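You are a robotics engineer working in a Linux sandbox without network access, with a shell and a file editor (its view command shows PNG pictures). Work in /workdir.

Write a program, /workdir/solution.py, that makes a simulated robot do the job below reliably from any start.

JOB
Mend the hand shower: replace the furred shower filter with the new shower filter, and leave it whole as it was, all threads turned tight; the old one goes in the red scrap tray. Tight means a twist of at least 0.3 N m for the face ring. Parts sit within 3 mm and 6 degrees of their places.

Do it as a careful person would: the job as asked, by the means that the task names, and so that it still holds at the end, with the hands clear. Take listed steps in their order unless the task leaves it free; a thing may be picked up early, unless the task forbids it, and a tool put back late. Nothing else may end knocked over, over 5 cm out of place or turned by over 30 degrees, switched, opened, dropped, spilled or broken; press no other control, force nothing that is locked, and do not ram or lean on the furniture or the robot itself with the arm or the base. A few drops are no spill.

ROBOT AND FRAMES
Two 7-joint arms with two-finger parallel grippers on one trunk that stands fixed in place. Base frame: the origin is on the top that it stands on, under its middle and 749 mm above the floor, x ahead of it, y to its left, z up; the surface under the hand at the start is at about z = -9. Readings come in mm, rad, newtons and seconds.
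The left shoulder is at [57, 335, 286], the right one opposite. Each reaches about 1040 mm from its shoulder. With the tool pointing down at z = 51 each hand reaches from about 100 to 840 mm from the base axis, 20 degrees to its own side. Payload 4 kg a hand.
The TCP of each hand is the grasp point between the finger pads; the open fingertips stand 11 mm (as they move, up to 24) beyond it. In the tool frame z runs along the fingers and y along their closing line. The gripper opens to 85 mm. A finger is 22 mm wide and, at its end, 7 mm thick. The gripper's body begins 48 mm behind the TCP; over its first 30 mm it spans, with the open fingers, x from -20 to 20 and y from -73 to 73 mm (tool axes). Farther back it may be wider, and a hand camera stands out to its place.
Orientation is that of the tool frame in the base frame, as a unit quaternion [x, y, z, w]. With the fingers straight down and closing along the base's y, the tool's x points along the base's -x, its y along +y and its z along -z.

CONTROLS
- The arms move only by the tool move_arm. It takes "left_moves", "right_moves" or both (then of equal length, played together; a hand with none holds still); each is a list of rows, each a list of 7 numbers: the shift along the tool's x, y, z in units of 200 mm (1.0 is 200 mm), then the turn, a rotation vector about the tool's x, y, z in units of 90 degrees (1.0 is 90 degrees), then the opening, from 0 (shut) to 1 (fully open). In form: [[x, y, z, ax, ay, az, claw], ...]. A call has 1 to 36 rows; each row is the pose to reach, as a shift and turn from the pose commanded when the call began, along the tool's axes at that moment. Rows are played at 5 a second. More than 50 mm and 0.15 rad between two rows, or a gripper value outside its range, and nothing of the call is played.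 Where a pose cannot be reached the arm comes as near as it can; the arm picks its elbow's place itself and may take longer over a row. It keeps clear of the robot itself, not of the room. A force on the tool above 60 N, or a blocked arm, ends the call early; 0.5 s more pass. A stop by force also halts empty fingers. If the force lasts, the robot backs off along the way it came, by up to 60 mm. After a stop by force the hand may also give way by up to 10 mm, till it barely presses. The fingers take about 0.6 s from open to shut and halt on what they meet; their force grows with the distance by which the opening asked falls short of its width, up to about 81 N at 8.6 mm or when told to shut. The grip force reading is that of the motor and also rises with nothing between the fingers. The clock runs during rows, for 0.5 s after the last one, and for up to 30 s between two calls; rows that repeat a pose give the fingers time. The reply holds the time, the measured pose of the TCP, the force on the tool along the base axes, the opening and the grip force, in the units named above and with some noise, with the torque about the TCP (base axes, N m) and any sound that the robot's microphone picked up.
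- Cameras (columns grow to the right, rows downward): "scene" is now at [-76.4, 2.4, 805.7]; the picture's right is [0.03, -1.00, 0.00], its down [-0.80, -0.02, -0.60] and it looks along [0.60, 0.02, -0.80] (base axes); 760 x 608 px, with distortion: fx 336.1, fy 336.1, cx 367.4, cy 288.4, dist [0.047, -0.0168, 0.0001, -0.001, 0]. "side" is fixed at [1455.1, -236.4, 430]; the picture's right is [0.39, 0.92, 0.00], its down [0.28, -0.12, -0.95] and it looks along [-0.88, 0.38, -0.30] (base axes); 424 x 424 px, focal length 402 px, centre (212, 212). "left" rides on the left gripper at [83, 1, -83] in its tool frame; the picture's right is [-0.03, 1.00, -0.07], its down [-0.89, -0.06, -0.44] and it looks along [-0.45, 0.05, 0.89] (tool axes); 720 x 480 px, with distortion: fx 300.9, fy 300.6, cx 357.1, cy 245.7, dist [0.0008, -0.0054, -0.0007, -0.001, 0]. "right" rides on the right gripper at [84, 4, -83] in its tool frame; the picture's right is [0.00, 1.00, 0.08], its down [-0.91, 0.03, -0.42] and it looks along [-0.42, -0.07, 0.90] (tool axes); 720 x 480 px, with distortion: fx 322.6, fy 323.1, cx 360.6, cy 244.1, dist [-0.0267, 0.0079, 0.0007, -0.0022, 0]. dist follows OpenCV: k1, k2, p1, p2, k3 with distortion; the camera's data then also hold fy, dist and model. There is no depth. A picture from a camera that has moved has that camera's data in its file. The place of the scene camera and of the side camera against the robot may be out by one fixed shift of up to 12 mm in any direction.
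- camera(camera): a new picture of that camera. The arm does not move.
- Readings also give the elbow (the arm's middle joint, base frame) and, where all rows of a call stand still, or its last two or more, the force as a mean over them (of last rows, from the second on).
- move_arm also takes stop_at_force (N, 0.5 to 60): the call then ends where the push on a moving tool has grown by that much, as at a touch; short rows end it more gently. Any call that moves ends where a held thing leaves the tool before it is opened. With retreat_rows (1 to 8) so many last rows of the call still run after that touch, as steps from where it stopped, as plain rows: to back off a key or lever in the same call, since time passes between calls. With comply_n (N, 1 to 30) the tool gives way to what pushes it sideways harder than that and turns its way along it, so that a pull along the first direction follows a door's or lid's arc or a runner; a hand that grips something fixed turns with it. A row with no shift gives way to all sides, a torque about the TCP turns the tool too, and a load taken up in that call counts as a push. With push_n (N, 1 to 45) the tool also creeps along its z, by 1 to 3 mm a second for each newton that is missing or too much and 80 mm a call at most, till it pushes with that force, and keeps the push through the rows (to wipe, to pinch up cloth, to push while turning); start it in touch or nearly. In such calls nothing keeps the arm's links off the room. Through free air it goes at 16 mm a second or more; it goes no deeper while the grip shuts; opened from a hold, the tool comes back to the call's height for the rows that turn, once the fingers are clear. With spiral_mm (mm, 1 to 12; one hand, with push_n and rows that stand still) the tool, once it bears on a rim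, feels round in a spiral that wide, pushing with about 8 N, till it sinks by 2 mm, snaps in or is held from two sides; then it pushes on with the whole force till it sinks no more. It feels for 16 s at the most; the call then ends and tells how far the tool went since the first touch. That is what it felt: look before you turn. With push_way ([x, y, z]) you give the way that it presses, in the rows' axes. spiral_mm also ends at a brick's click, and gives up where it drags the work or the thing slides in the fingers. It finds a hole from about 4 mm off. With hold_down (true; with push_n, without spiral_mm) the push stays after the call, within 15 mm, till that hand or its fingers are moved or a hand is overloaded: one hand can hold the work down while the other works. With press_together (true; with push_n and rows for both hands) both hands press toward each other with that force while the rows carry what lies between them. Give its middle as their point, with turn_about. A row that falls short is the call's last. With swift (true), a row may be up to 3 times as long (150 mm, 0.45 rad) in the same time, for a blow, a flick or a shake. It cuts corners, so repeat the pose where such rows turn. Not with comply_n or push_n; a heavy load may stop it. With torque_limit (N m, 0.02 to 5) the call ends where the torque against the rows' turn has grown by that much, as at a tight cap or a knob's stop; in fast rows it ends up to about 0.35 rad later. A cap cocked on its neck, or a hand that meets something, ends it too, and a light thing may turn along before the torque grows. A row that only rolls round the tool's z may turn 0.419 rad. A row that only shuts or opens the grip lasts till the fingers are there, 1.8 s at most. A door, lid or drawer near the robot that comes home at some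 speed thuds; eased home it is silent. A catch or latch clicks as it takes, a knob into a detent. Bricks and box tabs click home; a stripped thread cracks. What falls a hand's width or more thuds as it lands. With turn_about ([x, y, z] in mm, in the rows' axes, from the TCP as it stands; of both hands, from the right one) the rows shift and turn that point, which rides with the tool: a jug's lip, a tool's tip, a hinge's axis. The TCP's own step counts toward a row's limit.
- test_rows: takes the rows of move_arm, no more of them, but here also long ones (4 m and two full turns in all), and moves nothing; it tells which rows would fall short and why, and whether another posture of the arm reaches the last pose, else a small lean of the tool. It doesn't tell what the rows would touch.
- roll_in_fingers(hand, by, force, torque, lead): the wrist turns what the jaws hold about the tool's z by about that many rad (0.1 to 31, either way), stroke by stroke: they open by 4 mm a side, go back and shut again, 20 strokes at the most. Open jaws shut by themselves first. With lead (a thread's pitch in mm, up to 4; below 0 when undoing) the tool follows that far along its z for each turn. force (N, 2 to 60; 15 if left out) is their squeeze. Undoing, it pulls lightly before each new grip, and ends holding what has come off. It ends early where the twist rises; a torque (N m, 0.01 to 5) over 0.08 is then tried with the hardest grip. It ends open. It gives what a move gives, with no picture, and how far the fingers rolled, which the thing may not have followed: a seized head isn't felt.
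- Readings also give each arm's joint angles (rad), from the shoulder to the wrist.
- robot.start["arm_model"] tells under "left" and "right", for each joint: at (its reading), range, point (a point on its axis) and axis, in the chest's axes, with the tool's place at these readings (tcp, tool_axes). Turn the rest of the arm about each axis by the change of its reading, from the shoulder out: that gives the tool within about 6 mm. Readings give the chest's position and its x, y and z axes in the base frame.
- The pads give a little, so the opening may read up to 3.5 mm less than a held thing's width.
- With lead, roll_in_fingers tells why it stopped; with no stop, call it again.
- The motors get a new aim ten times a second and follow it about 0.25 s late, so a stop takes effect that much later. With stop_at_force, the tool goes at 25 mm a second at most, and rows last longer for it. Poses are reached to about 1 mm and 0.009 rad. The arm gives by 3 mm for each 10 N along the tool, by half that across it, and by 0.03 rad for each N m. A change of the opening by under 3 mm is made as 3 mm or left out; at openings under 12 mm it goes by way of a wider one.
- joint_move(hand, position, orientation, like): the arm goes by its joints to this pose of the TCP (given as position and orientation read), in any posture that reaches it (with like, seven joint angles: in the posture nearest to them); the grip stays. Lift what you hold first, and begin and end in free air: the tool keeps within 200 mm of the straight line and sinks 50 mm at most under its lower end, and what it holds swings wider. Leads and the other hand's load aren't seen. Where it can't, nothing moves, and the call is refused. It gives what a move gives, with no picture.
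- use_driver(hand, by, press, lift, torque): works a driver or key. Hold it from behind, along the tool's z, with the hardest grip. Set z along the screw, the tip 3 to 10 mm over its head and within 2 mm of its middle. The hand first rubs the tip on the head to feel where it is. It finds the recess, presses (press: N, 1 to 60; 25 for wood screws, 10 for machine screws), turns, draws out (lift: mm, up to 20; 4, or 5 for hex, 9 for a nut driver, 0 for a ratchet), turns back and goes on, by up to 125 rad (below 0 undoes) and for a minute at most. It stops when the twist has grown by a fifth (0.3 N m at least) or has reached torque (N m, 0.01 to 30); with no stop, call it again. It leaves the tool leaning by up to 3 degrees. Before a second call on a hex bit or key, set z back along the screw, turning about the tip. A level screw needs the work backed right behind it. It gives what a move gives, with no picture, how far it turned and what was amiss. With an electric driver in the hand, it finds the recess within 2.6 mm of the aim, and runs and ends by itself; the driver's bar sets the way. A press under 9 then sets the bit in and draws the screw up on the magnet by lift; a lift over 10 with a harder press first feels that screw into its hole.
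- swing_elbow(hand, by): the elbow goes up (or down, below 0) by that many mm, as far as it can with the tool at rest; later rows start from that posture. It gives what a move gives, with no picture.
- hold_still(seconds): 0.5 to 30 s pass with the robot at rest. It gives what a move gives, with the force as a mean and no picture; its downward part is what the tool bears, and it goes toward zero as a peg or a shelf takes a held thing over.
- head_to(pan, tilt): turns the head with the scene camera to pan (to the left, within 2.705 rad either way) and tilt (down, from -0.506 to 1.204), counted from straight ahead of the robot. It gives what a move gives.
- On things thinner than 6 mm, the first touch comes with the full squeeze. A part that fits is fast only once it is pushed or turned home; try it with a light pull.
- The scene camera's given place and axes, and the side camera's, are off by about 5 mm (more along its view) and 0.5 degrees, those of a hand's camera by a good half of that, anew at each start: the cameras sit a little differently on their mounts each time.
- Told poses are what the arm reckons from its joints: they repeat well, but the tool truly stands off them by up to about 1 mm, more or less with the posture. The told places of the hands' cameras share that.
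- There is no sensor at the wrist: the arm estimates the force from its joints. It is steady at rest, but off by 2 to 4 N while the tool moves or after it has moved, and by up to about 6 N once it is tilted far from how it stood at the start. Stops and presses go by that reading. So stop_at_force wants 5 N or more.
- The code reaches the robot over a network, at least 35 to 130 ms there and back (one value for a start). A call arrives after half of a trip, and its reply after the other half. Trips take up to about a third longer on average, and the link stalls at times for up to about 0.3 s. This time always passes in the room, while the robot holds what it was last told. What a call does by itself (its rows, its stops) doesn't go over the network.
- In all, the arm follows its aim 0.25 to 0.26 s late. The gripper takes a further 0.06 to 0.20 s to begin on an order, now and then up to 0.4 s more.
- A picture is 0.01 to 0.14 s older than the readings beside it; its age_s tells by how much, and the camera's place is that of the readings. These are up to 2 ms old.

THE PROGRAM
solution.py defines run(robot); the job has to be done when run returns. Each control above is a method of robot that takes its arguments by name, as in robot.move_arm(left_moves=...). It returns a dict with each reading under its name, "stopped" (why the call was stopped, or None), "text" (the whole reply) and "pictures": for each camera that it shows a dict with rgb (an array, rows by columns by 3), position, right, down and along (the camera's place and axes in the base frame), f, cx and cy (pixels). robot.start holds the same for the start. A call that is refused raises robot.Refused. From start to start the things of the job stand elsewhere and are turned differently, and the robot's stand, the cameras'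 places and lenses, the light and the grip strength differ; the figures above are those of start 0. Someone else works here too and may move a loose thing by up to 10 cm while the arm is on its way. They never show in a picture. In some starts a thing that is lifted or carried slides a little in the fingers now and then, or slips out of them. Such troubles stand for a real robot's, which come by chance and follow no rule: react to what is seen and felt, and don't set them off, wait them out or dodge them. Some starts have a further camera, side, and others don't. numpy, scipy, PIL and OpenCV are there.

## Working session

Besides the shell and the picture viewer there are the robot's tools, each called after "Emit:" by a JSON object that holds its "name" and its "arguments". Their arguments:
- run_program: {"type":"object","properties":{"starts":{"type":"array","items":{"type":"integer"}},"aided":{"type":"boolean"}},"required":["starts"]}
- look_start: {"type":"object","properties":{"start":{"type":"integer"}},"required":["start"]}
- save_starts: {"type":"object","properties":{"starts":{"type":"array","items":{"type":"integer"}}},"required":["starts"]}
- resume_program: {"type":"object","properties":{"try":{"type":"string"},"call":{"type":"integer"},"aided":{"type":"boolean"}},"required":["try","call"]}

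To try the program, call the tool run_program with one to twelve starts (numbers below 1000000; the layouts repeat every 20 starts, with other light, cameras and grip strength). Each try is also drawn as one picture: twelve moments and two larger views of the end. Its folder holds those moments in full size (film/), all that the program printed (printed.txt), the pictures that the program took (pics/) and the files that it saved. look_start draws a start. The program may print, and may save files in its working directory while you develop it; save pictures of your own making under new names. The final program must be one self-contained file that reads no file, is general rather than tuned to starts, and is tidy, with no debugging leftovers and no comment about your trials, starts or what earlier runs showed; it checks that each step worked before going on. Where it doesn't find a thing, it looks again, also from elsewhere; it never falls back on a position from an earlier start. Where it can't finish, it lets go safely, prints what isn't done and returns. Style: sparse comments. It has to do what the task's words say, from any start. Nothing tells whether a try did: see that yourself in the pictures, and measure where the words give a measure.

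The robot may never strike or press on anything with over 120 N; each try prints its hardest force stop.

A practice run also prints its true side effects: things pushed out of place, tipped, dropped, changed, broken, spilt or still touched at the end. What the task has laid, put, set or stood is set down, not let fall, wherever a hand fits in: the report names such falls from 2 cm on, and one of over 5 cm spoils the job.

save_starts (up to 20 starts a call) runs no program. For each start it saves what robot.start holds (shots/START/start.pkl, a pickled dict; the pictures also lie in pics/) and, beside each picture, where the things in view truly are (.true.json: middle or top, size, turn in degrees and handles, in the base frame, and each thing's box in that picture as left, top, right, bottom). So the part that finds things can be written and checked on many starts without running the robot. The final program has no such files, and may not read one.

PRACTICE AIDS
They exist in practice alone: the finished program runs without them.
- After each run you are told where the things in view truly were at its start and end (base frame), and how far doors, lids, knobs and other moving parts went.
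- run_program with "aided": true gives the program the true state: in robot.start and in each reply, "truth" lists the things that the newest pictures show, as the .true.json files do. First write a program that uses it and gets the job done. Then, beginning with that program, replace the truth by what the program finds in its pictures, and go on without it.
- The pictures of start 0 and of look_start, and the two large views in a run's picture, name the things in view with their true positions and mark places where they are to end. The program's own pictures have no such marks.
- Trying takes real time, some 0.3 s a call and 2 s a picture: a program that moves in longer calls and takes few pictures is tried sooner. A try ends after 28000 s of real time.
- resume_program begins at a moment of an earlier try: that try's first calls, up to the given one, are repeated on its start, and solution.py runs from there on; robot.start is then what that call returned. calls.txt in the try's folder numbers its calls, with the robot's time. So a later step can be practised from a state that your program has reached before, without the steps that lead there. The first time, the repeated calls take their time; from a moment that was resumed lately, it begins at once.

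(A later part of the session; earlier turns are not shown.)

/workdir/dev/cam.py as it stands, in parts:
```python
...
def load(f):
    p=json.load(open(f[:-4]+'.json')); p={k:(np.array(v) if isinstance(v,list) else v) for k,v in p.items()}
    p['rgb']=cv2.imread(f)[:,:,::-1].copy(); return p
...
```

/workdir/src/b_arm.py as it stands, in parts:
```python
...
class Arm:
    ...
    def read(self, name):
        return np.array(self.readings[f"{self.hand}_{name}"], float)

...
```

Emit:
{"name": "run_program", "arguments": {"starts": [0,2,3,4,5,6,7,8,9,10,11,12], "aided": true}}

```text
start 0: the program ran to its end; ended at 297 s after 228 calls; force stops 0; side effects: wj shower body is still touched; picture: runs/013_start0/film.png
truly, at the start (base frame, mm): new shower filter middle [373.0, 60.0, 9.0], turned 153.0 degrees; spray face middle [515.0, 8.0, 49.0], turned 7.0 degrees; face ring middle [515.0, 8.0, 41.0], turned 7.0 degrees; red scrap tray top [736.0, 142.0, 3.0], turned -30.0 degrees; bin liner roll middle [448.0, 354.0, 76.0], turned 131.0 degrees; hand shower body middle [586.0, 17.0, 25.0], turned 7.0 degrees; shower repair board middle [538.0, 48.0, 12.0], turned 7.0 degrees; shampoo dispenser bottle middle [234.0, -332.0, 56.0], turned -19.0 degrees; red scrap tray middle [736.0, 142.0, 10.0], turned -30.0 degrees; hand shower leaflet middle [814.0, 365.0, 124.0], turned 9.0 degrees
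truly, at the end (base frame, mm): new shower filter middle [373.0, 60.0, 9.0], turned 153.0 degrees; spray face middle [333.0, -65.0, 7.0], turned 7.0 degrees; face ring middle [407.0, -16.0, 6.0], turned 175.0 degrees; furred shower filter middle [515.0, 8.0, 42.0], turned 7.0 degrees; red scrap tray top [736.0, 141.0, 3.0], turned -30.0 degrees; hand shower body middle [585.0, 16.0, 26.0], turned 7.0 degrees; shower repair board middle [538.0, 48.0, 12.0], turned 7.0 degrees; red scrap tray middle [736.0, 141.0, 10.0], turned -30.0 degrees; bin liner roll middle [448.0, 354.0, 76.0], turned 131.0 degrees; hand shower leaflet middle [814.0, 365.0, 124.0], turned 9.0 degrees; shampoo dispenser bottle middle [234.0, -332.0, 56.0], turned -19.0 degrees
Not done: the furred filter could not be gripped

start 2: the program ran to its end; ended at 524 s after 399 calls; force stops 0; side effects: none; picture: runs/013_start2/film.png
truly, at the start (base frame, mm): new shower filter middle [382.0, 33.0, 11.0], turned 72.0 degrees; spray face middle [485.0, -27.0, 52.0], turned 0.0 degrees; face ring middle [485.0, -27.0, 44.0], turned 0.0 degrees; red scrap tray top [713.0, 63.0, 4.0], turned 122.0 degrees; tonic bottle middle [441.0, 284.0, 68.0], turned 127.0 degrees; hand shower body middle [558.0, -27.0, 28.0], turned 0.0 degrees; shower repair board middle [513.0, 11.0, 15.0], turned 0.0 degrees; red scrap tray middle [713.0, 63.0, 11.0], turned 122.0 degrees
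truly, at the end (base frame, mm): new shower filter middle [484.0, -29.0, 45.0], turned 104.0 degrees; spray face middle [484.0, -28.0, 52.0], turned 0.0 degrees; face ring middle [485.0, -28.0, 44.0], turned -67.0 degrees; furred shower filter middle [712.0, 61.0, 15.0], turned -15.0 degrees; red scrap tray top [713.0, 62.0, 4.0], turned 122.0 degrees; tonic bottle middle [441.0, 284.0, 68.0], turned 127.0 degrees; hand shower leaflet middle [806.0, 300.0, 126.0], turned 5.0 degrees
gap new filter [-0.37531661 -0.44571683  1.98404928]
gap spray face [ 0.58828055 -0.43427343  0.08948978]
gap face ring [-0.40727996 -0.46766706  3.4314046 ]

start 3: the program ran to its end; ended at 278 s after 213 calls; force stops 0; side effects: wj shower body is still touched; picture: runs/013_start3/film.png
truly, at the start (base frame, mm): new shower filter middle [506.0, 139.0, 17.0], turned -141.0 degrees; spray face middle [514.0, 55.0, 58.0], turned 14.0 degrees; face ring middle [514.0, 55.0, 50.0], turned 14.0 degrees; red scrap tray top [721.0, 187.0, 11.0], turned -69.0 degrees; hand shower body middle [584.0, 72.0, 34.0], turned 14.0 degrees; shower repair board middle [532.0, 98.0, 21.0], turned 14.0 degrees; china tooth beaker middle [692.0, -154.0, 44.0], turned 14.0 degrees
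truly, at the end (base frame, mm): new shower filter middle [506.0, 139.0, 17.0], turned -141.0 degrees; spray face middle [407.0, 130.0, 15.0], turned 14.0 degrees; face ring middle [406.0, 26.0, 15.0], turned -179.0 degrees; furred shower filter middle [513.0, 54.0, 51.0], turned 14.0 degrees; red scrap tray top [721.0, 187.0, 11.0], turned -69.0 degrees; hand shower body middle [583.0, 71.0, 34.0], turned 14.0 degrees; shower repair board middle [532.0, 98.0, 21.0], turned 14.0 degrees; red scrap tray middle [721.0, 187.0, 18.0], turned -69.0 degrees; china tooth beaker middle [692.0, -154.0, 44.0], turned 14.0 degrees; descaler carton middle [946.0, -145.0, 62.0], turned 123.0 degrees; hand shower leaflet middle [764.0, 448.0, 132.0], turned 11.0 degrees; tea caddy kit board middle [576.0, -82.0, -321.0], turned 14.0 degrees
Not done: the furred filter could not be gripped

start 4: the program ran to its end; ended at 302 s after 224 calls; force stops 0; side effects: wj shower body is still touched; picture: runs/013_start4/film.png
truly, at the start (base frame, mm): new shower filter middle [467.0, 46.0, 13.0], turned 131.0 degrees; spray face middle [548.0, -49.0, 54.0], turned -2.0 degrees; face ring middle [548.0, -49.0, 46.0], turned -2.0 degrees; red scrap tray top [778.0, 25.0, 6.0], turned 90.0 degrees; hand shower body middle [620.0, -52.0, 30.0], turned -2.0 degrees; shower repair board middle [578.0, -13.0, 17.0], turned -2.0 degrees
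truly, at the end (base frame, mm): new shower filter middle [467.0, 46.0, 13.0], turned 131.0 degrees; spray face middle [388.0, 37.0, 11.0], turned -2.0 degrees; face ring middle [440.0, -44.0, 10.0], turned 167.0 degrees; furred shower filter middle [549.0, -49.0, 47.0], turned -2.0 degrees; red scrap tray top [778.0, 25.0, 6.0], turned 90.0 degrees; hand shower body middle [621.0, -52.0, 30.0], turned -2.0 degrees; shower repair board middle [578.0, -13.0, 17.0], turned -2.0 degrees; red scrap tray middle [778.0, 25.0, 13.0], turned 90.0 degrees; wrapped toilet roll middle [843.0, -360.0, 45.0], turned -155.0 degrees; hand shower leaflet middle [929.0, 252.0, 128.0], turned -4.0 degrees
Not done: the furred filter could not be gripped

start 5: the program ran to its end; ended at 289 s after 215 calls; force stops 0; side effects: wj shower body is still touched; picture: runs/013_start5/film.png
truly, at the start (base frame, mm): new shower filter middle [475.0, 69.0, 15.0], turned 144.0 degrees; spray face middle [535.0, -49.0, 57.0], turned 3.0 degrees; face ring middle [535.0, -49.0, 48.0], turned 3.0 degrees; red scrap tray top [770.0, 35.0, 8.0], turned 18.0 degrees; shampoo dispenser bottle middle [454.0, 277.0, 62.0], turned -162.0 degrees; hand shower body middle [609.0, -46.0, 32.0], turned 3.0 degrees; shower repair board middle [562.0, -9.0, 19.0], turned 3.0 degrees
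truly, at the end (base frame, mm): new shower filter middle [475.0, 68.0, 15.0], turned 144.0 degrees; spray face middle [397.0, 39.0, 13.0], turned 2.0 degrees; face ring middle [421.0, -55.0, 12.0], turned 171.0 degrees; furred shower filter middle [535.0, -51.0, 50.0], turned 4.0 degrees; red scrap tray top [770.0, 35.0, 8.0], turned 18.0 degrees; hand shower body middle [609.0, -46.0, 32.0], turned 3.0 degrees; shower repair board middle [562.0, -9.0, 19.0], turned 3.0 degrees; red scrap tray middle [770.0, 35.0, 14.0], turned 18.0 degrees; shampoo dispenser bottle middle [454.0, 277.0, 62.0], turned -162.0 degrees; coffee water tank middle [857.0, -333.0, 91.0], turned -161.0 degrees; hand shower leaflet middle [799.0, 279.0, 129.0], turned 4.0 degrees
Not done: the furred filter could not be gripped

start 6: the program ran to its end; ended at 221 s after 142 calls; force stops 0; side effects: wj shower body is still touched; picture: runs/013_start6/film.png
truly, at the start (base frame, mm): new shower filter middle [304.0, -11.0, 15.0], turned 150.0 degrees; spray face middle [460.0, -50.0, 59.0], turned -7.0 degrees; face ring middle [460.0, -50.0, 50.0], turned -7.0 degrees; red scrap tray top [752.0, 15.0, 9.0], turned 74.0 degrees; bin liner roll middle [229.0, 302.0, 82.0], turned 171.0 degrees; hand shower body middle [536.0, -59.0, 33.0], turned -7.0 degrees; shower repair board middle [494.0, -14.0, 19.0], turned -7.0 degrees; china tooth beaker middle [491.0, 283.0, 42.0], turned 124.0 degrees
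truly, at the end (base frame, mm): new shower filter middle [304.0, -11.0, 15.0], turned 150.0 degrees; spray face middle [350.0, -95.0, 13.0], turned -18.0 degrees; face ring middle [386.0, 54.0, 13.0], turned 162.0 degrees; furred shower filter middle [460.0, -51.0, 51.0], turned -7.0 degrees; red scrap tray top [752.0, 14.0, 9.0], turned 74.0 degrees; hand shower body middle [536.0, -59.0, 33.0], turned -7.0 degrees; shower repair board middle [494.0, -14.0, 19.0], turned -7.0 degrees; red scrap tray middle [752.0, 14.0, 16.0], turned 74.0 degrees; china tooth beaker middle [491.0, 283.0, 42.0], turned 124.0 degrees; hand shower leaflet middle [801.0, 234.0, 129.0], turned -6.0 degrees; bin liner roll middle [229.0, 302.0, 82.0], turned 171.0 degrees; sparkling water bottle middle [900.0, -320.0, 97.0], turned -12.0 degrees
Not done: the left hand was stopped on its way: stopped in row 7 (left hand): the held thing left the tool; the commanded pose is now the measured one

start 7: the program ran to its end; ended at 286 s after 224 calls; force stops 0; side effects: wj shower body is still touched; picture: runs/013_start7/film.png
truly, at the start (base frame, mm): new shower filter middle [311.0, 46.0, 9.0], turned -134.0 degrees; spray face middle [471.0, -60.0, 49.0], turned -4.0 degrees; face ring middle [471.0, -60.0, 41.0], turned -4.0 degrees; red scrap tray top [712.0, 0.0, 2.0], turned 38.0 degrees; tonic bottle middle [532.0, 287.0, 66.0], turned 30.0 degrees; hand shower body middle [543.0, -66.0, 25.0], turned -4.0 degrees; shower repair board middle [502.0, -26.0, 12.0], turned -4.0 degrees; red scrap tray middle [712.0, 0.0, 9.0], turned 38.0 degrees
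truly, at the end (base frame, mm): new shower filter middle [311.0, 46.0, 9.0], turned -134.0 degrees; spray face middle [394.0, 40.0, 7.0], turned -4.0 degrees; face ring middle [360.0, -57.0, 6.0], turned 164.0 degrees; furred shower filter middle [471.0, -59.0, 43.0], turned -4.0 degrees; red scrap tray top [712.0, 0.0, 2.0], turned 38.0 degrees; hand shower body middle [542.0, -66.0, 26.0], turned -4.0 degrees; shower repair board middle [502.0, -26.0, 12.0], turned -4.0 degrees; red scrap tray middle [712.0, 0.0, 9.0], turned 38.0 degrees; tonic bottle middle [532.0, 287.0, 66.0], turned 30.0 degrees; tea caddy kit board middle [488.0, -210.0, -330.0], turned -4.0 degrees; hand shower leaflet middle [896.0, 233.0, 124.0], turned -8.0 degrees
Not done: the furred filter could not be gripped

start 8: the program ran to its end; ended at 72 s after 49 calls; force stops 0; side effects: the hand isn't clear of wj shower ring; picture: runs/013_start8/film.png
truly, at the start (base frame, mm): new shower filter middle [486.0, 209.0, 11.0], turned 43.0 degrees; spray face middle [336.0, 196.0, 54.0], turned -122.0 degrees; face ring middle [336.0, 196.0, 45.0], turned -122.0 degrees; red scrap tray top [292.0, -99.0, 4.0], turned 88.0 degrees; hand shower body middle [296.0, 131.0, 28.0], turned -122.0 degrees; red scrap tray middle [292.0, -99.0, 11.0], turned 88.0 degrees; shower repair board middle [354.0, 150.0, 15.0], turned -122.0 degrees; hand shower leaflet middle [462.0, -245.0, 125.0], turned -123.0 degrees; lotion dispenser bottle middle [663.0, 26.0, 53.0], turned 36.0 degrees
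truly, at the end (base frame, mm): new shower filter middle [486.0, 209.0, 11.0], turned 43.0 degrees; spray face middle [335.0, 195.0, 54.0], turned -121.0 degrees; face ring middle [335.0, 195.0, 47.0], turned -126.0 degrees; red scrap tray top [292.0, -99.0, 4.0], turned 88.0 degrees; hand shower body middle [296.0, 130.0, 28.0], turned -121.0 degrees; shower repair board middle [354.0, 150.0, 15.0], turned -122.0 degrees; hand shower leaflet middle [462.0, -245.0, 125.0], turned -123.0 degrees; red scrap tray middle [292.0, -99.0, 11.0], turned 88.0 degrees; lotion dispenser bottle middle [663.0, 26.0, 53.0], turned 36.0 degrees
Not done: the spray face is not on the head

start 9: the program ran to its end; ended at 300 s after 239 calls; force stops 0; side effects: none; picture: runs/013_start9/film.png
truly, at the start (base frame, mm): new shower filter middle [442.0, 55.0, 15.0], turned 155.0 degrees; spray face middle [508.0, -66.0, 56.0], turned -8.0 degrees; face ring middle [508.0, -66.0, 48.0], turned -8.0 degrees; red scrap tray top [756.0, -33.0, 9.0], turned -48.0 degrees; china tooth beaker middle [500.0, 268.0, 42.0], turned 146.0 degrees; hand shower body middle [580.0, -76.0, 32.0], turned -8.0 degrees; shower repair board middle [541.0, -33.0, 19.0], turned -8.0 degrees; hand shower leaflet middle [826.0, 207.0, 130.0], turned -6.0 degrees; red scrap tray middle [756.0, -33.0, 15.0], turned -48.0 degrees
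truly, at the end (base frame, mm): new shower filter middle [411.0, 9.0, 15.0], turned 157.0 degrees; spray face middle [364.0, 44.0, 13.0], turned -8.0 degrees; face ring middle [402.0, -48.0, 13.0], turned 162.0 degrees; red scrap tray top [756.0, -33.0, 9.0], turned -48.0 degrees; shower repair board middle [541.0, -33.0, 19.0], turned -8.0 degrees; hand shower body middle [581.0, -76.0, 32.0], turned -7.0 degrees; china tooth beaker middle [500.0, 268.0, 42.0], turned 146.0 degrees; red scrap tray middle [756.0, -33.0, 15.0], turned -48.0 degrees
Not done: the right hand fell short of [407.   7. 105.]

start 10: the program ran to its end; ended at 281 s after 222 calls; force stops 0; side effects: wj shower body is still touched; picture: runs/013_start10/film.png
truly, at the start (base frame, mm): new shower filter middle [387.0, 66.0, 11.0], turned 70.0 degrees; spray face middle [516.0, 26.0, 54.0], turned 11.0 degrees; face ring middle [516.0, 26.0, 45.0], turned 11.0 degrees; red scrap tray top [742.0, 182.0, 4.0], turned -25.0 degrees; hand shower body middle [591.0, 40.0, 28.0], turned 11.0 degrees; shower repair board middle [538.0, 70.0, 14.0], turned 11.0 degrees; hand shower leaflet middle [768.0, 399.0, 124.0], turned 12.0 degrees
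truly, at the end (base frame, mm): new shower filter middle [387.0, 66.0, 11.0], turned 70.0 degrees; spray face middle [323.0, 111.0, 8.0], turned 10.0 degrees; face ring middle [407.0, -15.0, 8.0], turned 178.0 degrees; furred shower filter middle [516.0, 25.0, 46.0], turned 11.0 degrees; red scrap tray top [742.0, 182.0, 4.0], turned -25.0 degrees; hand shower body middle [591.0, 40.0, 28.0], turned 11.0 degrees; shower repair board middle [538.0, 70.0, 14.0], turned 11.0 degrees; red scrap tray middle [742.0, 182.0, 10.0], turned -25.0 degrees; hand shower leaflet middle [768.0, 399.0, 124.0], turned 12.0 degrees; coffee water tank middle [953.0, -195.0, 87.0], turned 149.0 degrees
Not done: the furred filter could not be gripped

start 11: the program ran to its end; ended at 183 s after 116 calls; force stops 0; side effects: wj shower body is still touched; wj shower ring is still touched; picture: runs/013_start11/film.png
truly, at the start (base frame, mm): new shower filter middle [438.0, 131.0, 11.0], turned 41.0 degrees; spray face middle [448.0, 62.0, 51.0], turned 8.0 degrees; face ring middle [448.0, 62.0, 43.0], turned 8.0 degrees; red scrap tray top [675.0, 163.0, 5.0], turned 67.0 degrees; hand shower body middle [518.0, 72.0, 27.0], turned 8.0 degrees; shower repair board middle [470.0, 102.0, 15.0], turned 8.0 degrees; hand shower leaflet middle [734.0, 436.0, 126.0], turned 7.0 degrees; red scrap tray middle [675.0, 163.0, 12.0], turned 67.0 degrees
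truly, at the end (base frame, mm): new shower filter middle [438.0, 131.0, 11.0], turned 41.0 degrees; spray face middle [448.0, 62.0, 51.0], turned 8.0 degrees; face ring middle [367.0, 50.0, 76.0], turned 177.0 degrees; red scrap tray top [675.0, 163.0, 5.0], turned 67.0 degrees; hand shower body middle [519.0, 72.0, 27.0], turned 8.0 degrees; shower repair board middle [470.0, 102.0, 15.0], turned 8.0 degrees; red scrap tray middle [675.0, 163.0, 12.0], turned 67.0 degrees; hand shower leaflet middle [734.0, 436.0, 126.0], turned 7.0 degrees
Not done: the left hand fell short of [339.  46.  90.]

start 12: the program ran to its end; ended at 8 s after 5 calls; force stops 0; side effects: none; picture: runs/013_start12/film.png
truly, at the start (base frame, mm): new shower filter middle [502.0, 130.0, 11.0], turned -32.0 degrees; spray face middle [550.0, 42.0, 54.0], turned 8.0 degrees; face ring middle [550.0, 42.0, 46.0], turned 8.0 degrees; red scrap tray top [785.0, 179.0, 4.0], turned -6.0 degrees; hand shower body middle [626.0, 52.0, 29.0], turned 8.0 degrees; shower repair board middle [574.0, 85.0, 15.0], turned 8.0 degrees
truly, at the end (base frame, mm): new shower filter middle [502.0, 130.0, 11.0], turned -32.0 degrees; spray face middle [550.0, 42.0, 54.0], turned 8.0 degrees; face ring middle [550.0, 42.0, 46.0], turned 8.0 degrees; red scrap tray top [785.0, 179.0, 4.0], turned -6.0 degrees; hand shower body middle [626.0, 52.0, 29.0], turned 8.0 degrees; shower repair board middle [574.0, 85.0, 15.0], turned 8.0 degrees; red scrap tray middle [785.0, 179.0, 12.0], turned -6.0 degrees
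Not done: the left hand fell short of [550.  33. 320.]
```

```bash
cd /workdir; for s in 12 11 9; do echo == $s; tail -n 9 runs/013_start$s/log.txt | cut -c1-330; done; echo == 8;  tail -n 12 runs/013_start8/log.txt | cut -c1-250; echo == 6; tail -n 28 runs/013_start6/log.txt | cut -c1-300
```

```text
== 12
         T hand shower body [626, 52, 29, 8, 0]
         T shower repair board [574, 85, 15, 8, 0]
   #2 move r t3.0 [439.2 -135.2 320.2] [0.0 -0.1 0.0] F[0.5 -0.5 -1.1] Tz-0.02 op85.2 gf0.0 q[-0.0 0.4 -0.7 1.5 0.2 1.4 2.4] el[205 -340 681]
   #3 move r t5.2 [500.6 -400.9 319.6] [-34.3 0.1 -0.0] F[-0.7 0.6 0.5] Tz-0.11 op85.2 gf0.1 q[-0.5 0.4 -0.5 1.4 0.2 1.4 2.5] el[191 -405 679]
   #4 camera scene [-69.0, 26.8, 822.3]
 > measure
   #5 move l t8.2 [544.0 82.3 320.7] [6.5 -0.1 -0.2] F[-2.3 0.5 -0.6] Tz-0.06 op85.2 gf0.1 q[3.1 -0.9 1.6 1.1 1.0 1.9 2.0] el[398 346 536] left hand out of reach, approached as far as the arm can: row 9 (row 9: joint 1 at its end (1 is at the should
         T red scrap tray [785, 179, 12, -6, 0]
   ! measure Failed the left hand fell short of [550.  33. 320.]
== 11
   > set_down [338.7, 45.8, 1.1]
     > carry [338.7, 45.8, 1.1] 0.15
       #115 move l t181.3 [447.5 61.8 90.1] [8.4 -0.3 -0.3] F[-0.7 -1.1 -2.6] Tz-0.02 op52.9 gf37.6 q[3.0 -1.2 1.7 1.8 1.2 1.4 1.4] el[442 371 458]
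             T face ring [448, 62, 76, 177, 0]
       #116 move l t182.8 [367.1 49.5 90.4] [8.9 -0.1 -0.1] F[0.4 0.5 -1.5] Tz-0.06 op52.9 gf36.8 q[3.1 -1.2 1.6 1.9 1.2 1.4 1.1] el[452 350 438] left hand out of reach, approached as far as the arm can: row 4 (row 4: joint 1 at its end (1 is at the should
             T face ring [367, 50, 76, 177, 0]
       ! carry Failed the left hand fell short of [339.  46.  90.]
     ! set_down Failed the left hand fell short of [339.  46.  90.]
   ! take_apart Failed the left hand fell short of [339.  46.  90.]
== 9
           T new shower filter [411, 7, 18, 157, 13]
           T face ring [402, -48, 13, 162, 0]
     #237 camera right [330.5, 38.5, 129.2]
     = see new filter view [407.8, 3.5, 25.8] 6 -> S([411.4, 4.9, 25.8] yaw -27.0 tilt 0.0 sc 0.39)
     #238 move r t298.7 [406.8 7.0 43.3] [-23.8 0.1 0.6] F[-1.7 0.8 1.6] Tz-0.02 op43.9 gf0.1 q[0.3 0.9 -0.8 1.7 0.8 0.9 1.3] el[374 -238 551]
           T new shower filter [411, 9, 15, 157, 0]
     #239 move r t299.9 [404.9 3.2 96.6] [-23.8 0.3 -0.1] F[0.2 0.4 0.2] Tz-0.12 op43.9 gf0.0 q[0.3 0.8 -0.8 1.7 0.7 1.0 1.4] el[356 -257 576]
     ! pick Failed the right hand fell short of [407.   7. 105.]
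   ! fit Failed the right hand fell short of [407.   7. 105.]
== 8
     #45 move l t65.0 [335.2 195.5 63.4] [-88.2 0.2 0.0] F[0.1 1.7 4.8] Tz0.01 op56.4 gf56.7 q[1.0 0.5 0.7 2.3 -0.7 0.5 -1.3] el[186 154 647]
           T face ring [335, 195, 47, -126, 0]
     > grip_ring 1.55 1.70 7
       #46 move l t66.8 [335.1 195.5 63.4] [-88.1 0.0 0.0] F[1.0 -1.9 1.5] Tz0.03 op70.3 gf0.0 q[1.0 0.5 0.7 2.3 -0.7 0.5 -1.3] el[186 154 647]
       #47 move l t71.5 [335.0 194.7 62.6] [115.8 -0.2 0.1] F[2.9 -2.1 1.7] Tz-0.01 op70.3 gf0.0 q[0.4 0.5 -0.1 2.3 0.1 0.4 0.6] el[236 262 662]
       #48 move l t72.4 [335.6 195.4 64.0] [108.3 0.1 -0.3] F[0.1 -0.5 1.6] Tz0.07 op70.3 gf0.0 q[0.4 0.5 -0.1 2.3 0.1 0.4 0.7] el[236 268 663]
       #49 camera left [354.9, 116.7, 148.7]
             T spray face [335, 195, 54, -121, 0]
       = see spray face view [334.9, 195.1, 62.3] 10 -> None
       ! grip_ring Failed the spray face is not on the head
     ! unscrew Failed the spray face is not on the head
   ! take_apart Failed the spray face is not on the head
== 6
     > pick spray face -0.12
       #128 move l t205.0 [460.2 -50.2 107.3] [-7.1 -0.4 -0.1] F[-1.5 1.0 -0.2] Tz0.13 op60.8 gf0.0 q[0.8 0.8 0.0 1.4 0.0 1.0 2.5] el[273 135 592]
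       #129 camera left [383.5, -36.5, 193.4]
       = see spray face view [459.9, -49.7, 67.2] 45 -> S([459.8, -50.4, 67.4] yaw -7.5 tilt 0.3 sc 1.00)
       #130 move l t206.2 [460.2 -50.3 107.6] [-7.1 0.1 0.3] F[-1.1 0.0 -1.0] Tz0.04 op60.8 gf0.0 q[0.8 0.8 0.0 1.4 0.0 1.0 2.5] el[274 134 590]
       #131 move l t207.3 [459.5 -50.5 97.7] [-7.1 -0.0 -0.2] F[-1.0 1.1 -0.5] Tz0.19 op60.8 gf0.0 q[0.8 0.8 -0.0 1.4 0.0 1.0 2.5] el[277 133 587]
       #132 move l t209.1 [459.7 -50.6 78.9] [-7.1 -0.0 -0.2] F[-0.3 -0.4 -1.0] Tz0.0 op60.8 gf0.1 q[0.8 0.8 -0.0 1.4 0.0 0.9 2.5] el[284 128 579]
       #133 camera left [383.6, -36.8, 165.4]
       = see spray face view [459.8, -50.4, 67.4] 6 -> S([459.8, -50.3, 67.2] yaw -7.5 tilt 0.3 sc 1.00)
       #134 move l t210.4 [459.7 -50.6 78.9] [-6.7 -0.0 -0.2] F[0.1 -0.4 -1.6] Tz0.07 op60.8 gf0.2 q[0.8 0.8 -0.0 1.4 0.0 0.9 2.5] el[283 128 579]
       #135 move l t211.4 [459.6 -49.7 79.9] [-7.1 0.1 0.3] F[-0.3 0.0 -2.1] Tz0.11 op60.8 gf0.1 q[0.8 0.8 -0.0 1.4 0.0 0.9 2.5] el[283 127 579]
       #136 move l t212.5 [459.5 -50.5 78.7] [-6.7 -0.0 -0.2] F[-0.2 0.5 -2.1] Tz0.11 op60.8 gf0.0 q[0.8 0.8 -0.0 1.4 0.0 0.9 2.5] el[284 128 579]
       #137 move l t213.5 [460.8 -50.6 79.0] [-7.1 -0.0 -0.2] F[0.0 0.6 -1.7] Tz0.08 op60.8 gf0.0 q[0.8 0.8 -0.0 1.4 0.0 0.9 2.5] el[285 128 579]
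       #138 move l t215.5 [460.0 -50.0 80.1] [-7.1 -0.3 0.3] F[-0.6 0.5 -1.0] Tz0.02 op44.5 gf23.6 q[0.8 0.8 -0.0 1.4 0.0 0.9 2.5] el[282 127 580]
       #139 camera left [383.4, -36.7, 166.1]
       = see spray face view [459.8, -50.3, 67.2] 6 -> S([459.5, -49.8, 67.4] yaw -7.5 tilt 0.4 sc 1.00)
     #140 move l t217.7 [460.0 -50.1 97.7] [-7.1 -0.3 0.3] F[-1.8 0.8 -1.5] Tz0.05 op44.5 gf23.8 q[0.8 0.8 0.0 1.4 -0.0 1.0 2.5] el[275 130 587]
           T spray face [460, -50, 77, -7, 0]
   < draw_off True
   > set_down [343.0, -97.0, 4.7]
     > carry [343.0, -97.0, 4.7] -0.12
       #141 move l t218.8 [460.7 -50.7 102.7] [-7.1 -0.3 0.3] F[-0.7 0.7 -1.9] Tz-0.06 op44.5 gf23.8 q[0.8 0.8 0.0 1.4 -0.0 1.0 2.5] el[274 131 589]
             T spray face [461, -51, 82, -7, 0]
       #142 move l t220.6 [342.4 -96.3 104.0] [-7.0 -0.1 0.1] F[-0.5 0.9 -1.0] Tz0.29 op38.4 gf0.0 q[1.0 0.7 0.0 1.6 -0.0 0.9 2.3] el[210 109 611] stopped in row 7 (left hand): the held thing left the tool; the commanded pose is now the measured one
             T spray face [350, -95, 13, -18, 0]
       ! carry Failed the left hand was stopped on its way: stopped in row 7 (left hand): the held thing left the tool; the commanded pose is now the measured one
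     ! set_down Failed the left hand was stopped on its way: stopped in row 7 (left hand): the held thing left the tool; the commanded pose is now the measured one
   ! take_apart Failed the left hand was stopped on its way: stopped in row 7 (left hand): the held thing left the tool; the commanded pose is now the measured one
```

```bash
cd /workdir && python3 - <<'E'
import pickle,numpy as np
for i in range(24):
    s=pickle.load(open(f'shots/{i}/start.pkl','rb'))
    print(i,np.round(s['left_position']).astype(int),np.round(s['left_joint angles'],1),np.round(s['right_position']).astype(int),np.round(s['right_joint angles'],1))
E
head -3 runs/013_start12/log.txt | cut -c1-200; grep "move l" runs/013_start11/log.txt | sed 's/F\[.*gf[0-9.]*//' | cut -c1-150 | head -14
```

```text
0 [474 265 309] [-0.6  0.5 -1.1  1.5  0.4  1.4  2.6] [ 495 -223  310] [-0.3  0.5 -0.9  1.4  0.4  1.4  2.6]
1 [429 457 347] [ 0.4  0.2  0.9  1.5 -0.2  1.5 -2.6] [374  35 328] [ 0.9  0.4  0.   1.3 -0.   1.5  2.3]
2 [413 202 286] [-0.3  0.3 -0.9  1.7  0.2  1.3  2.5] [ 498 -219  271] [-0.3  0.5 -0.9  1.5  0.4  1.3  2.5]
3 [395 236 340] [-0.8  0.3 -1.4  1.6  0.3  1.4  2.5] [ 435 -150  340] [-0.   0.3 -0.7  1.4  0.2  1.4  2.5]
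4 [419 190 310] [-0.4  0.4 -1.1  1.6  0.3  1.4  2.4] [ 482 -251  338] [-0.4  0.4 -0.9  1.4  0.3  1.5  2.6]
5 [440 132 313] [ 0.   0.4 -0.7  1.5  0.2  1.4  2.4] [ 416 -196  262] [-0.4  0.4 -1.   1.7  0.3  1.2  2.5]
6 [364  94 353] [ 0.4  0.2 -0.3  1.5  0.1  1.5  2.4] [ 461 -288  315] [-0.7  0.6 -1.4  1.5  0.6  1.5  2.4]
7 [445 119 317] [ 0.1  0.4 -0.7  1.4  0.2  1.4  2.4] [ 425 -175  360] [-0.1  0.3 -0.7  1.4  0.2  1.5  2.6]
8 [496 407 288] [ 0.5  0.4  1.   1.5 -0.4  1.4 -2.6] [376  21 323] [ 0.9  0.4  0.1  1.3 -0.   1.4  2.3]
9 [445 116 297] [ 0.   0.4 -0.7  1.5  0.3  1.4  2.4] [ 477 -260  337] [-0.6  0.5 -1.2  1.4  0.5  1.5  2.5]
10 [452 303 328] [-0.8  0.5 -1.4  1.5  0.5  1.5  2.5] [ 427 -171  299] [-0.2  0.3 -0.8  1.6  0.2  1.3  2.5]
11 [434 327 308] [ 2.2 -0.8  1.4  1.7  0.7  1.6  2.3] [453 -81 278] [ 0.3  0.4 -0.5  1.4  0.2  1.3  2.4]
12 [382 258 347] [ 2.2 -0.6  1.3  1.7  0.6  1.6  2.2] [ 440 -135  274] [-0.   0.4 -0.7  1.6  0.3  1.3  2.4]
13 [439 137 323] [ 0.   0.3 -0.7  1.5  0.2  1.4  2.5] [ 394 -237  364] [ 2.3 -0.5  1.4  1.6  0.5  1.6  2.3]
14 [456  61 369] [ 0.4  0.4 -0.3  1.1  0.1  1.6  2.4] [ 376 -264  353] [ 2.1 -0.5  1.3  1.7  0.5  1.6  2.3]
15 [496 221 265] [-0.4  0.6 -1.   1.5  0.5  1.3  2.5] [ 438 -143  281] [-0.   0.4 -0.7  1.6  0.3  1.3  2.4]
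16 [462 287 353] [-0.7  0.4 -1.2  1.4  0.4  1.5  2.6] [365 -92 360] [ 0.4  0.2 -0.3  1.5  0.1  1.5  2.4]
17 [438 138 277] [-0.   0.4 -0.7  1.6  0.3  1.3  2.4] [ 468 -277  268] [-0.7  0.6 -1.3  1.6  0.6  1.4  2.4]
18 [473 267 258] [-0.4  0.4 -0.8  1.6  0.3  1.2  2.7] [ 448 -102  310] [ 0.1  0.4 -0.6  1.4  0.2  1.4  2.4]
19 [388 246 348] [ 2.2 -0.6  1.3  1.7  0.6  1.6  2.2] [ 438 -140  284] [-0.   0.4 -0.7  1.6  0.2  1.3  2.4]
20 [411 206 303] [-0.2  0.2 -0.6  1.7  0.1  1.3  2.7] [ 446 -113  312] [ 0.1  0.4 -0.6  1.4  0.2  1.4  2.4]
21 [485 504 346] [ 0.2  0.4  0.9  1.3 -0.3  1.5 -2.4] [376   1 362] [0.8 0.3 0.  1.3 0.  1.5 2.3]
22 [438 139 298] [-0.   0.4 -0.7  1.5  0.2  1.3  2.4] [ 477 -261  287] [-0.6  0.6 -1.2  1.6  0.5  1.4  2.5]
23 [474 266 264] [-0.4  0.4 -0.8  1.6  0.3  1.2  2.7] [ 436 -145  346] [-0.1  0.3 -0.7  1.4  0.2  1.5  2.5]
 > survey
   #1 move l t1.8 [499.2 400.2 319.8] [0.1 0.0 0.0] F[-2.2 -0.6 -0.9] Tz0.03 op85.2 gf0.1 q[2.2 -0.9 1.4 1.4 0.9 1.8 2.5] el[249 580 566]
         T new shower filter [502, 130, 11, -32, 0]
   #1 move l t1.0 [433.9 327.1 319.7] [0.1 -0.1 -0.1]  q[2.2 -0.7 1.3 1.7 0.7 1.6 2.3] el[223 558 600]
   #2 move l t2.5 [500.0 400.0 319.7] [0.1 0.0 -0.1]  q[2.2 -0.9 1.4 1.4 0.9 1.8 2.5] el[249 579 568]
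   #6 move l t9.2 [440.7 57.8 320.1] [7.7 0.1 0.2]  q[3.0 -0.7 1.7 1.4 0.7 1.6 1.8] el[331 351 608]
   #7 move l t10.9 [480.6 64.4 189.6] [8.3 0.0 -0.3]  q[3.0 -0.9 1.8 1.5 0.9 1.4 1.8] el[383 360 554]
   #9 move l t12.5 [451.6 61.8 112.6] [7.8 0.0 0.0]  q[3.0 -1.0 1.9 1.7 1.0 1.2 1.6] el[401 352 532]
   #11 move l t14.2 [451.5 60.6 96.8] [-13.9 0.0 0.3]  q[3.0 -1.0 1.9 1.7 1.1 1.2 1.9] el[419 356 505]
   #13 move l t17.3 [449.6 61.4 97.2] [59.7 0.1 0.1]  q[3.1 -0.9 2.0 1.7 0.9 1.1 0.7] el[397 342 538]
   #15 move l t20.3 [450.3 60.6 97.4] [138.7 0.1 0.1]  q[3.1 -0.9 2.0 1.7 1.0 1.1 -0.7] el[398 344 536]
   #17 move l t23.4 [451.0 60.9 96.8] [-144.3 -0.1 0.1]  q[3.1 -1.0 2.0 1.7 1.0 1.1 -2.0] el[399 344 535]
   #19 move l t25.6 [451.1 60.8 96.9] [-144.3 -0.0 0.1]  q[3.1 -1.0 2.0 1.7 1.0 1.1 -2.0] el[399 344 535]
   #20 move l t26.9 [447.0 62.3 92.9] [-144.3 -0.0 0.1]  q[3.1 -1.0 2.0 1.8 1.0 1.1 -2.0] el[399 344 535]
   #21 move l t27.9 [447.3 61.2 93.0] [-144.3 0.3 -0.3]  q[3.1 -1.0 2.0 1.7 1.0 1.1 -2.0] el[402 343 531]
   #22 move l t29.0 [447.7 61.7 93.1] [-144.3 -0.5 -0.2]  q[3.1 -1.0 2.0 1.7 1.0 1.1 -2.0] el[403 347 529]
   #23 move l t30.0 [447.6 61.7 93.0] [-144.3 -0.0 0.1]  q[3.1 -1.0 2.0 1.8 1.0 1.1 -2.0] el[402 346 531]
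```

```bash
cd /workdir && for s in 0 3 4 5 7 10; do echo == $s; grep -B1 "see furred" runs/013_start$s/log.txt | grep -v "^--\| T " | cut -c1-150 | head -8; done; ls runs/013_start0/pics | tail -30 | head -12; cat dev/mont.py
```

```text
== 0
       = see furred filter view [515.5, 8.1, 52.5] 45 -> S([515.0, 7.3, 52.5] yaw 12.5 tilt 0.0 sc 0.66)
       = see furred filter view [515.0, 7.3, 52.5] 6 -> S([515.0, 7.7, 52.5] yaw 13.0 tilt 0.0 sc 0.43)
       = see furred filter view [515.0, 7.7, 52.5] 6 -> None
       = see furred filter view [515.0, 7.7, 52.5] 45 -> S([515.1, 7.8, 52.5] yaw 15.7 tilt 0.0 sc 0.65)
       = see furred filter view [515.1, 7.8, 52.5] 6 -> S([515.4, 8.0, 52.5] yaw 7.9 tilt 0.0 sc 0.44)
       #171 camera left [431.1, -1.4, 150.8]
       = see furred filter view [515.4, 8.0, 52.5] 6 -> None
       = see furred filter view [515.4, 8.0, 52.5] 45 -> S([515.2, 8.1, 52.5] yaw 16.5 tilt 0.0 sc 0.67)
== 3
       = see furred filter view [513.3, 55.4, 60.2] 45 -> S([511.6, 55.0, 60.2] yaw 22.5 tilt 0.0 sc 0.57)
       #143 camera left [435.8, 41.7, 155.9]
       = see furred filter view [511.6, 55.0, 60.2] 6 -> S([512.0, 55.0, 60.2] yaw 18.3 tilt 0.0 sc 0.36)
       #149 camera left [437.3, 41.8, 156.0]
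       = see furred filter view [512.0, 55.0, 60.2] 6 -> None
       #153 camera left [436.5, 42.3, 185.6]
       = see furred filter view [512.0, 55.0, 60.2] 45 -> S([512.3, 54.9, 60.2] yaw 20.9 tilt 0.0 sc 0.56)
       #157 camera left [437.2, 41.7, 156.1]
== 4
       = see furred filter view [548.1, -49.2, 57.0] 45 -> S([547.9, -49.6, 57.0] yaw 10.1 tilt 0.0 sc 0.65)
       = see furred filter view [547.9, -49.6, 57.0] 6 -> S([548.5, -49.6, 57.0] yaw 4.6 tilt 0.0 sc 0.43)
       = see furred filter view [548.5, -49.6, 57.0] 6 -> None
       #158 camera left [472.0, -49.7, 182.3]
       = see furred filter view [548.5, -49.6, 57.0] 45 -> S([548.6, -49.2, 57.0] yaw 11.5 tilt 0.0 sc 0.65)
       #162 camera left [472.9, -49.6, 154.0]
       = see furred filter view [548.6, -49.2, 57.0] 6 -> S([548.9, -48.9, 57.0] yaw 4.5 tilt 0.0 sc 0.44)
       #168 camera left [472.4, -48.9, 154.0]
== 5
       = see furred filter view [534.7, -48.5, 59.2] 45 -> S([534.4, -49.2, 59.2] yaw 9.9 tilt 0.0 sc 0.63)
       = see furred filter view [534.4, -49.2, 59.2] 6 -> S([534.5, -49.2, 59.2] yaw 8.3 tilt 0.0 sc 0.44)
       = see furred filter view [534.5, -49.2, 59.2] 6 -> None
       = see furred filter view [534.5, -49.2, 59.2] 45 -> S([534.5, -48.4, 59.2] yaw 11.6 tilt 0.0 sc 0.65)
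       = see furred filter view [534.5, -48.4, 59.2] 6 -> S([534.8, -48.6, 59.2] yaw 10.0 tilt 0.0 sc 0.42)
       = see furred filter view [534.8, -48.6, 59.2] 6 -> None
       #162 camera left [451.4, -46.7, 190.5]
       = see furred filter view [534.8, -48.6, 59.2] 45 -> S([534.7, -48.8, 59.2] yaw 12.6 tilt 0.0 sc 0.65)
== 7
       = see furred filter view [471.0, -60.4, 52.1] 45 -> S([469.7, -61.0, 52.1] yaw 5.8 tilt 0.0 sc 0.63)
       #147 camera right [390.9, -61.9, 151.5]
       = see furred filter view [469.7, -61.0, 52.1] 6 -> S([469.8, -60.9, 52.1] yaw 3.8 tilt 0.0 sc 0.42)
       = see furred filter view [469.8, -60.9, 52.1] 6 -> None
       #157 camera right [390.8, -61.9, 181.3]
       = see furred filter view [469.8, -60.9, 52.1] 45 -> S([469.8, -59.8, 52.1] yaw 6.5 tilt 0.0 sc 0.64)
       #161 camera right [391.1, -60.9, 152.4]
       = see furred filter view [469.8, -59.8, 52.1] 6 -> S([470.0, -60.1, 52.1] yaw 6.6 tilt 0.0 sc 0.40)
== 10
       = see furred filter view [517.3, 25.6, 57.7] 45 -> S([516.5, 24.9, 57.7] yaw 19.6 tilt 0.0 sc 0.61)
       #145 camera left [443.7, 7.8, 154.9]
       = see furred filter view [516.5, 24.9, 57.7] 6 -> S([515.6, 24.2, 57.7] yaw 16.2 tilt 0.0 sc 0.41)
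       #151 camera left [441.1, 7.4, 155.7]
       = see furred filter view [515.6, 24.2, 57.7] 6 -> None
       #155 camera left [441.8, 6.5, 185.6]
       = see furred filter view [515.6, 24.2, 57.7] 45 -> S([516.7, 24.3, 57.7] yaw 16.2 tilt 0.0 sc 0.63)
       #159 camera left [442.9, 6.1, 156.2]
192_left.json
192_left.png
196_left.json
196_left.png
202_left.json
202_left.png
207_left.json
207_left.png
211_left.json
211_left.png
217_left.json
217_left.png
import sys,cv2,numpy as np
def mont(ims,cols):
    h=max(i.shape[0] for i in ims); w=max(i.shape[1] for i in ims)
    ims=[cv2.copyMakeBorder(i,0,h-i.shape[0],0,w-i.shape[1],cv2.BORDER_CONSTANT) for i in ims]
    while len(ims)%cols: ims.append(np.zeros_like(ims[0]))
    return np.vstack([np.hstack(ims[j:j+cols]) for j in range(0,len(ims),cols)])
if __name__=='__main__':
    # out cols scale x0,y0,x1,y1 files
    out,cols,sc,box=sys.argv[1],int(sys.argv[2]),float(sys.argv[3]),list(map(int,sys.argv[4].split(',')))
    ims=[]
    for f in sys.argv[5:]:
        im=cv2.imread(f)[box[1]:box[3],box[0]:box[2]]
        im=cv2.resize(im,None,fx=sc,fy=sc,interpolation=cv2.INTER_CUBIC if sc>1 else cv2.INTER_AREA)
        cv2.putText(im,f.split('/')[-1][:-4],(3,14),0,0.5,(0,255,255),1)
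        ims.append(im)
    cv2.imwrite(out,mont(ims,cols))
```

```bash
cd /workdir && grep -n "fit new" runs/013_start9/log.txt; sed -n '/fit new/,$p' runs/013_start9/log.txt | sed 's/ q\[.*\] el\[[^]]*\]//' | cut -c1-220
```

```text
326: > fit new filter
 > fit new filter
   #208 move r t269.6 [508.9 -65.6 110.2] [-8.0 -0.1 0.0] F[1.4 0.0 0.6] Tz-0.1 op39.6 gf0.1
   #209 move r t271.2 [510.5 -66.6 90.0] [-7.5 0.5 -0.0] F[-0.3 1.2 1.7] Tz-0.16 op39.6 gf0.1
   #210 camera right [428.7, -56.8, 176.3]
   > pick new filter
     > search new filter
       #211 move r t272.5 [509.9 -67.8 134.9] [-7.5 0.4 0.1] F[-1.1 0.8 -0.2] Tz-0.1 op39.6 gf0.0
       #212 move r t274.0 [421.3 -33.7 234.6] [-7.5 0.0 0.2] F[-2.4 0.0 0.4] Tz-0.13 op39.6 gf0.0
       #213 camera right [339.0, -24.3, 320.0]
       = see new filter view [421.3, -33.7, 25.8] 260 -> S([442.4, 55.8, 25.8] yaw -26.4 tilt 0.0 sc 0.88)
     #214 move r t275.8 [443.4 55.6 104.5] [-7.9 -0.1 -0.3] F[-3.0 -0.5 3.8] Tz0.0 op43.6 gf0.0
     #215 camera right [361.3, 66.2, 189.8]
     = see new filter view [442.4, 55.8, 25.8] 45 -> S([441.4, 55.9, 25.8] yaw -26.5 tilt 0.0 sc 0.90)
     #216 move r t277.2 [440.7 56.2 103.8] [-26.6 0.1 0.1] F[0.4 -1.1 0.7] Tz-0.06 op43.6 gf0.2
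     #217 move r t278.4 [441.6 55.3 58.0] [-26.5 0.1 0.1] F[-2.1 0.8 2.1] Tz0.14 op43.6 gf0.0
           T new shower filter [409, 3, 15, 158, 0]
     #218 move r t280.1 [441.8 56.0 40.6] [-26.5 0.1 0.1] F[-1.6 1.1 2.8] Tz-0.09 op43.6 gf0.1
     #219 camera right [367.0, 91.6, 126.7]
     = see new filter view [441.4, 55.9, 25.8] 6 -> None
     #220 move r t281.3 [441.5 56.5 105.6] [-26.5 0.2 0.2] F[-2.9 1.0 1.4] Tz-0.11 op43.6 gf0.1
     #221 move r t282.7 [441.3 56.1 104.0] [-7.5 -0.2 -0.1] F[0.0 -0.5 0.7] Tz0.09 op43.6 gf0.1
     #222 camera right [359.0, 65.7, 189.5]
     = see new filter view [441.4, 55.9, 25.8] 45 -> None
     > search new filter
       #223 move r t283.7 [441.6 55.8 135.7] [-7.6 -0.2 -0.1] F[0.3 1.0 2.1] Tz-0.12 op43.6 gf0.0
       #224 move r t285.2 [421.7 -33.7 235.4] [-7.6 -0.2 0.0] F[-0.7 1.4 1.4] Tz-0.09 op43.6 gf0.0
       #225 camera right [339.5, -23.9, 320.4]
       = see new filter view [421.7, -33.7, 25.8] 260 -> S([409.0, 3.5, 25.8] yaw -22.5 tilt 0.0 sc 0.89)
     #226 move r t287.0 [408.3 3.3 103.6] [-8.0 0.2 -0.0] F[-1.4 -0.4 1.8] Tz-0.08 op43.6 gf0.0
     #227 camera right [326.5, 13.6, 189.3]
     = see new filter view [409.0, 3.5, 25.8] 45 -> S([408.1, 3.5, 25.8] yaw -23.8 tilt 0.0 sc 0.88)
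     #228 move r t288.3 [408.2 3.7 103.9] [-23.9 0.2 -0.2] F[-1.4 0.2 0.8] Tz0.1 op43.6 gf0.2
     #229 move r t289.4 [408.4 3.4 57.2] [-23.3 -0.2 -0.1] F[-0.8 -0.4 2.2] Tz0.11 op43.6 gf0.0
     #230 move r t291.1 [408.5 3.6 42.6] [-23.3 -0.2 -0.2] F[-0.5 -1.7 5.0] Tz0.07 op43.6 gf1.1
     #231 camera right [331.8, 35.5, 127.9]
     = see new filter view [408.1, 3.5, 25.8] 6 -> S([407.8, 3.5, 25.8] yaw -23.7 tilt 0.0 sc 0.74)
     #232 move r t292.1 [408.7 3.6 42.7] [-23.9 -0.2 -0.1] F[0.0 -1.9 8.1] Tz0.07 op43.6 gf1.3
     #233 move r t293.1 [408.8 3.6 42.7] [-23.9 0.0 0.1] F[1.1 -3.1 11.7] Tz0.04 op43.6 gf2.3
     #234 move r t294.0 [408.7 3.5 42.6] [-23.9 -0.2 0.0] F[2.0 -3.2 13.3] Tz0.04 op43.9 gf2.1
     #235 move r t295.0 [408.0 3.1 42.3] [-23.9 -0.4 -0.0] F[2.0 -4.7 17.4] Tz0.1 op43.9 gf3.5
           T face ring [402, -47, 15, 161, 6]
     #236 move r t296.7 [407.1 7.2 43.3] [-23.8 0.1 0.7] F[-1.7 2.9 20.0] Tz-0.01 op28.9 gf43.8
           T new shower filter [411, 7, 18, 157, 13]
           T face ring [402, -48, 13, 162, 0]
     #237 camera right [330.5, 38.5, 129.2]
     = see new filter view [407.8, 3.5, 25.8] 6 -> S([411.4, 4.9, 25.8] yaw -27.0 tilt 0.0 sc 0.39)
     #238 move r t298.7 [406.8 7.0 43.3] [-23.8 0.1 0.6] F[-1.7 0.8 1.6] Tz-0.02 op43.9 gf0.1
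           T new shower filter [411, 9, 15, 157, 0]
     #239 move r t299.9 [404.9 3.2 96.6] [-23.8 0.3 -0.1] F[0.2 0.4 0.2] Tz-0.12 op43.9 gf0.0
     ! pick Failed the right hand fell short of [407.   7. 105.]
   ! fit Failed the right hand fell short of [407.   7. 105.]
```

```bash
cd /workdir && ls runs/013_start8/pics | tail -4; grep "camera" runs/013_start3/log.txt | sed -n 22,27p; ls runs/013_start3/pics | grep png | sed -n 22,32p | tr '\n' ' '
```

```text
047_left.json
047_left.png
060_left.json
060_left.png
       #143 camera left [435.8, 41.7, 155.9]
       #149 camera left [437.3, 41.8, 156.0]
       #153 camera left [436.5, 42.3, 185.6]
       #157 camera left [437.2, 41.7, 156.1]
       #160 camera left [436.8, 41.3, 156.4]
       #164 camera left [437.8, 41.9, 186.8]
145_left.png 150_left.png 156_left.png 167_left.png 171_left.png 177_left.png 182_left.png 186_left.png 189_left.png 194_left.png 198_left.png 
```

```bash
cd /workdir && cat > dev/pic.py <<'E'
import sys,glob,re
def pic(run,n):
    files=sorted(f for f in glob.glob(f'/workdir/runs/{run}/pics/*.png') if not f.split('/')[-1].startswith('000_'))
    files.sort(key=lambda f:int(f.split('/')[-1].split('_')[0]))
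    ns=[int(m) for m in re.findall(r'#(\d+) camera',open(f'/workdir/runs/{run}/log.txt').read())]
    return files[ns.index(int(n))]
if __name__=='__main__':
    print(' '.join(pic(*a.split(':')) for a in sys.argv[1:]))
E
ls runs/013_start3/pics | head -4; python3 dev/mont.py v/a.png 3 2 260,170,460,370 $(python3 dev/pic.py 013_start3:143 013_start3:149 013_start3:153 013_start8:49 013_start0:171 013_start9:231)
```

```text
000_left.json
000_left.png
000_right.json
000_right.png
```

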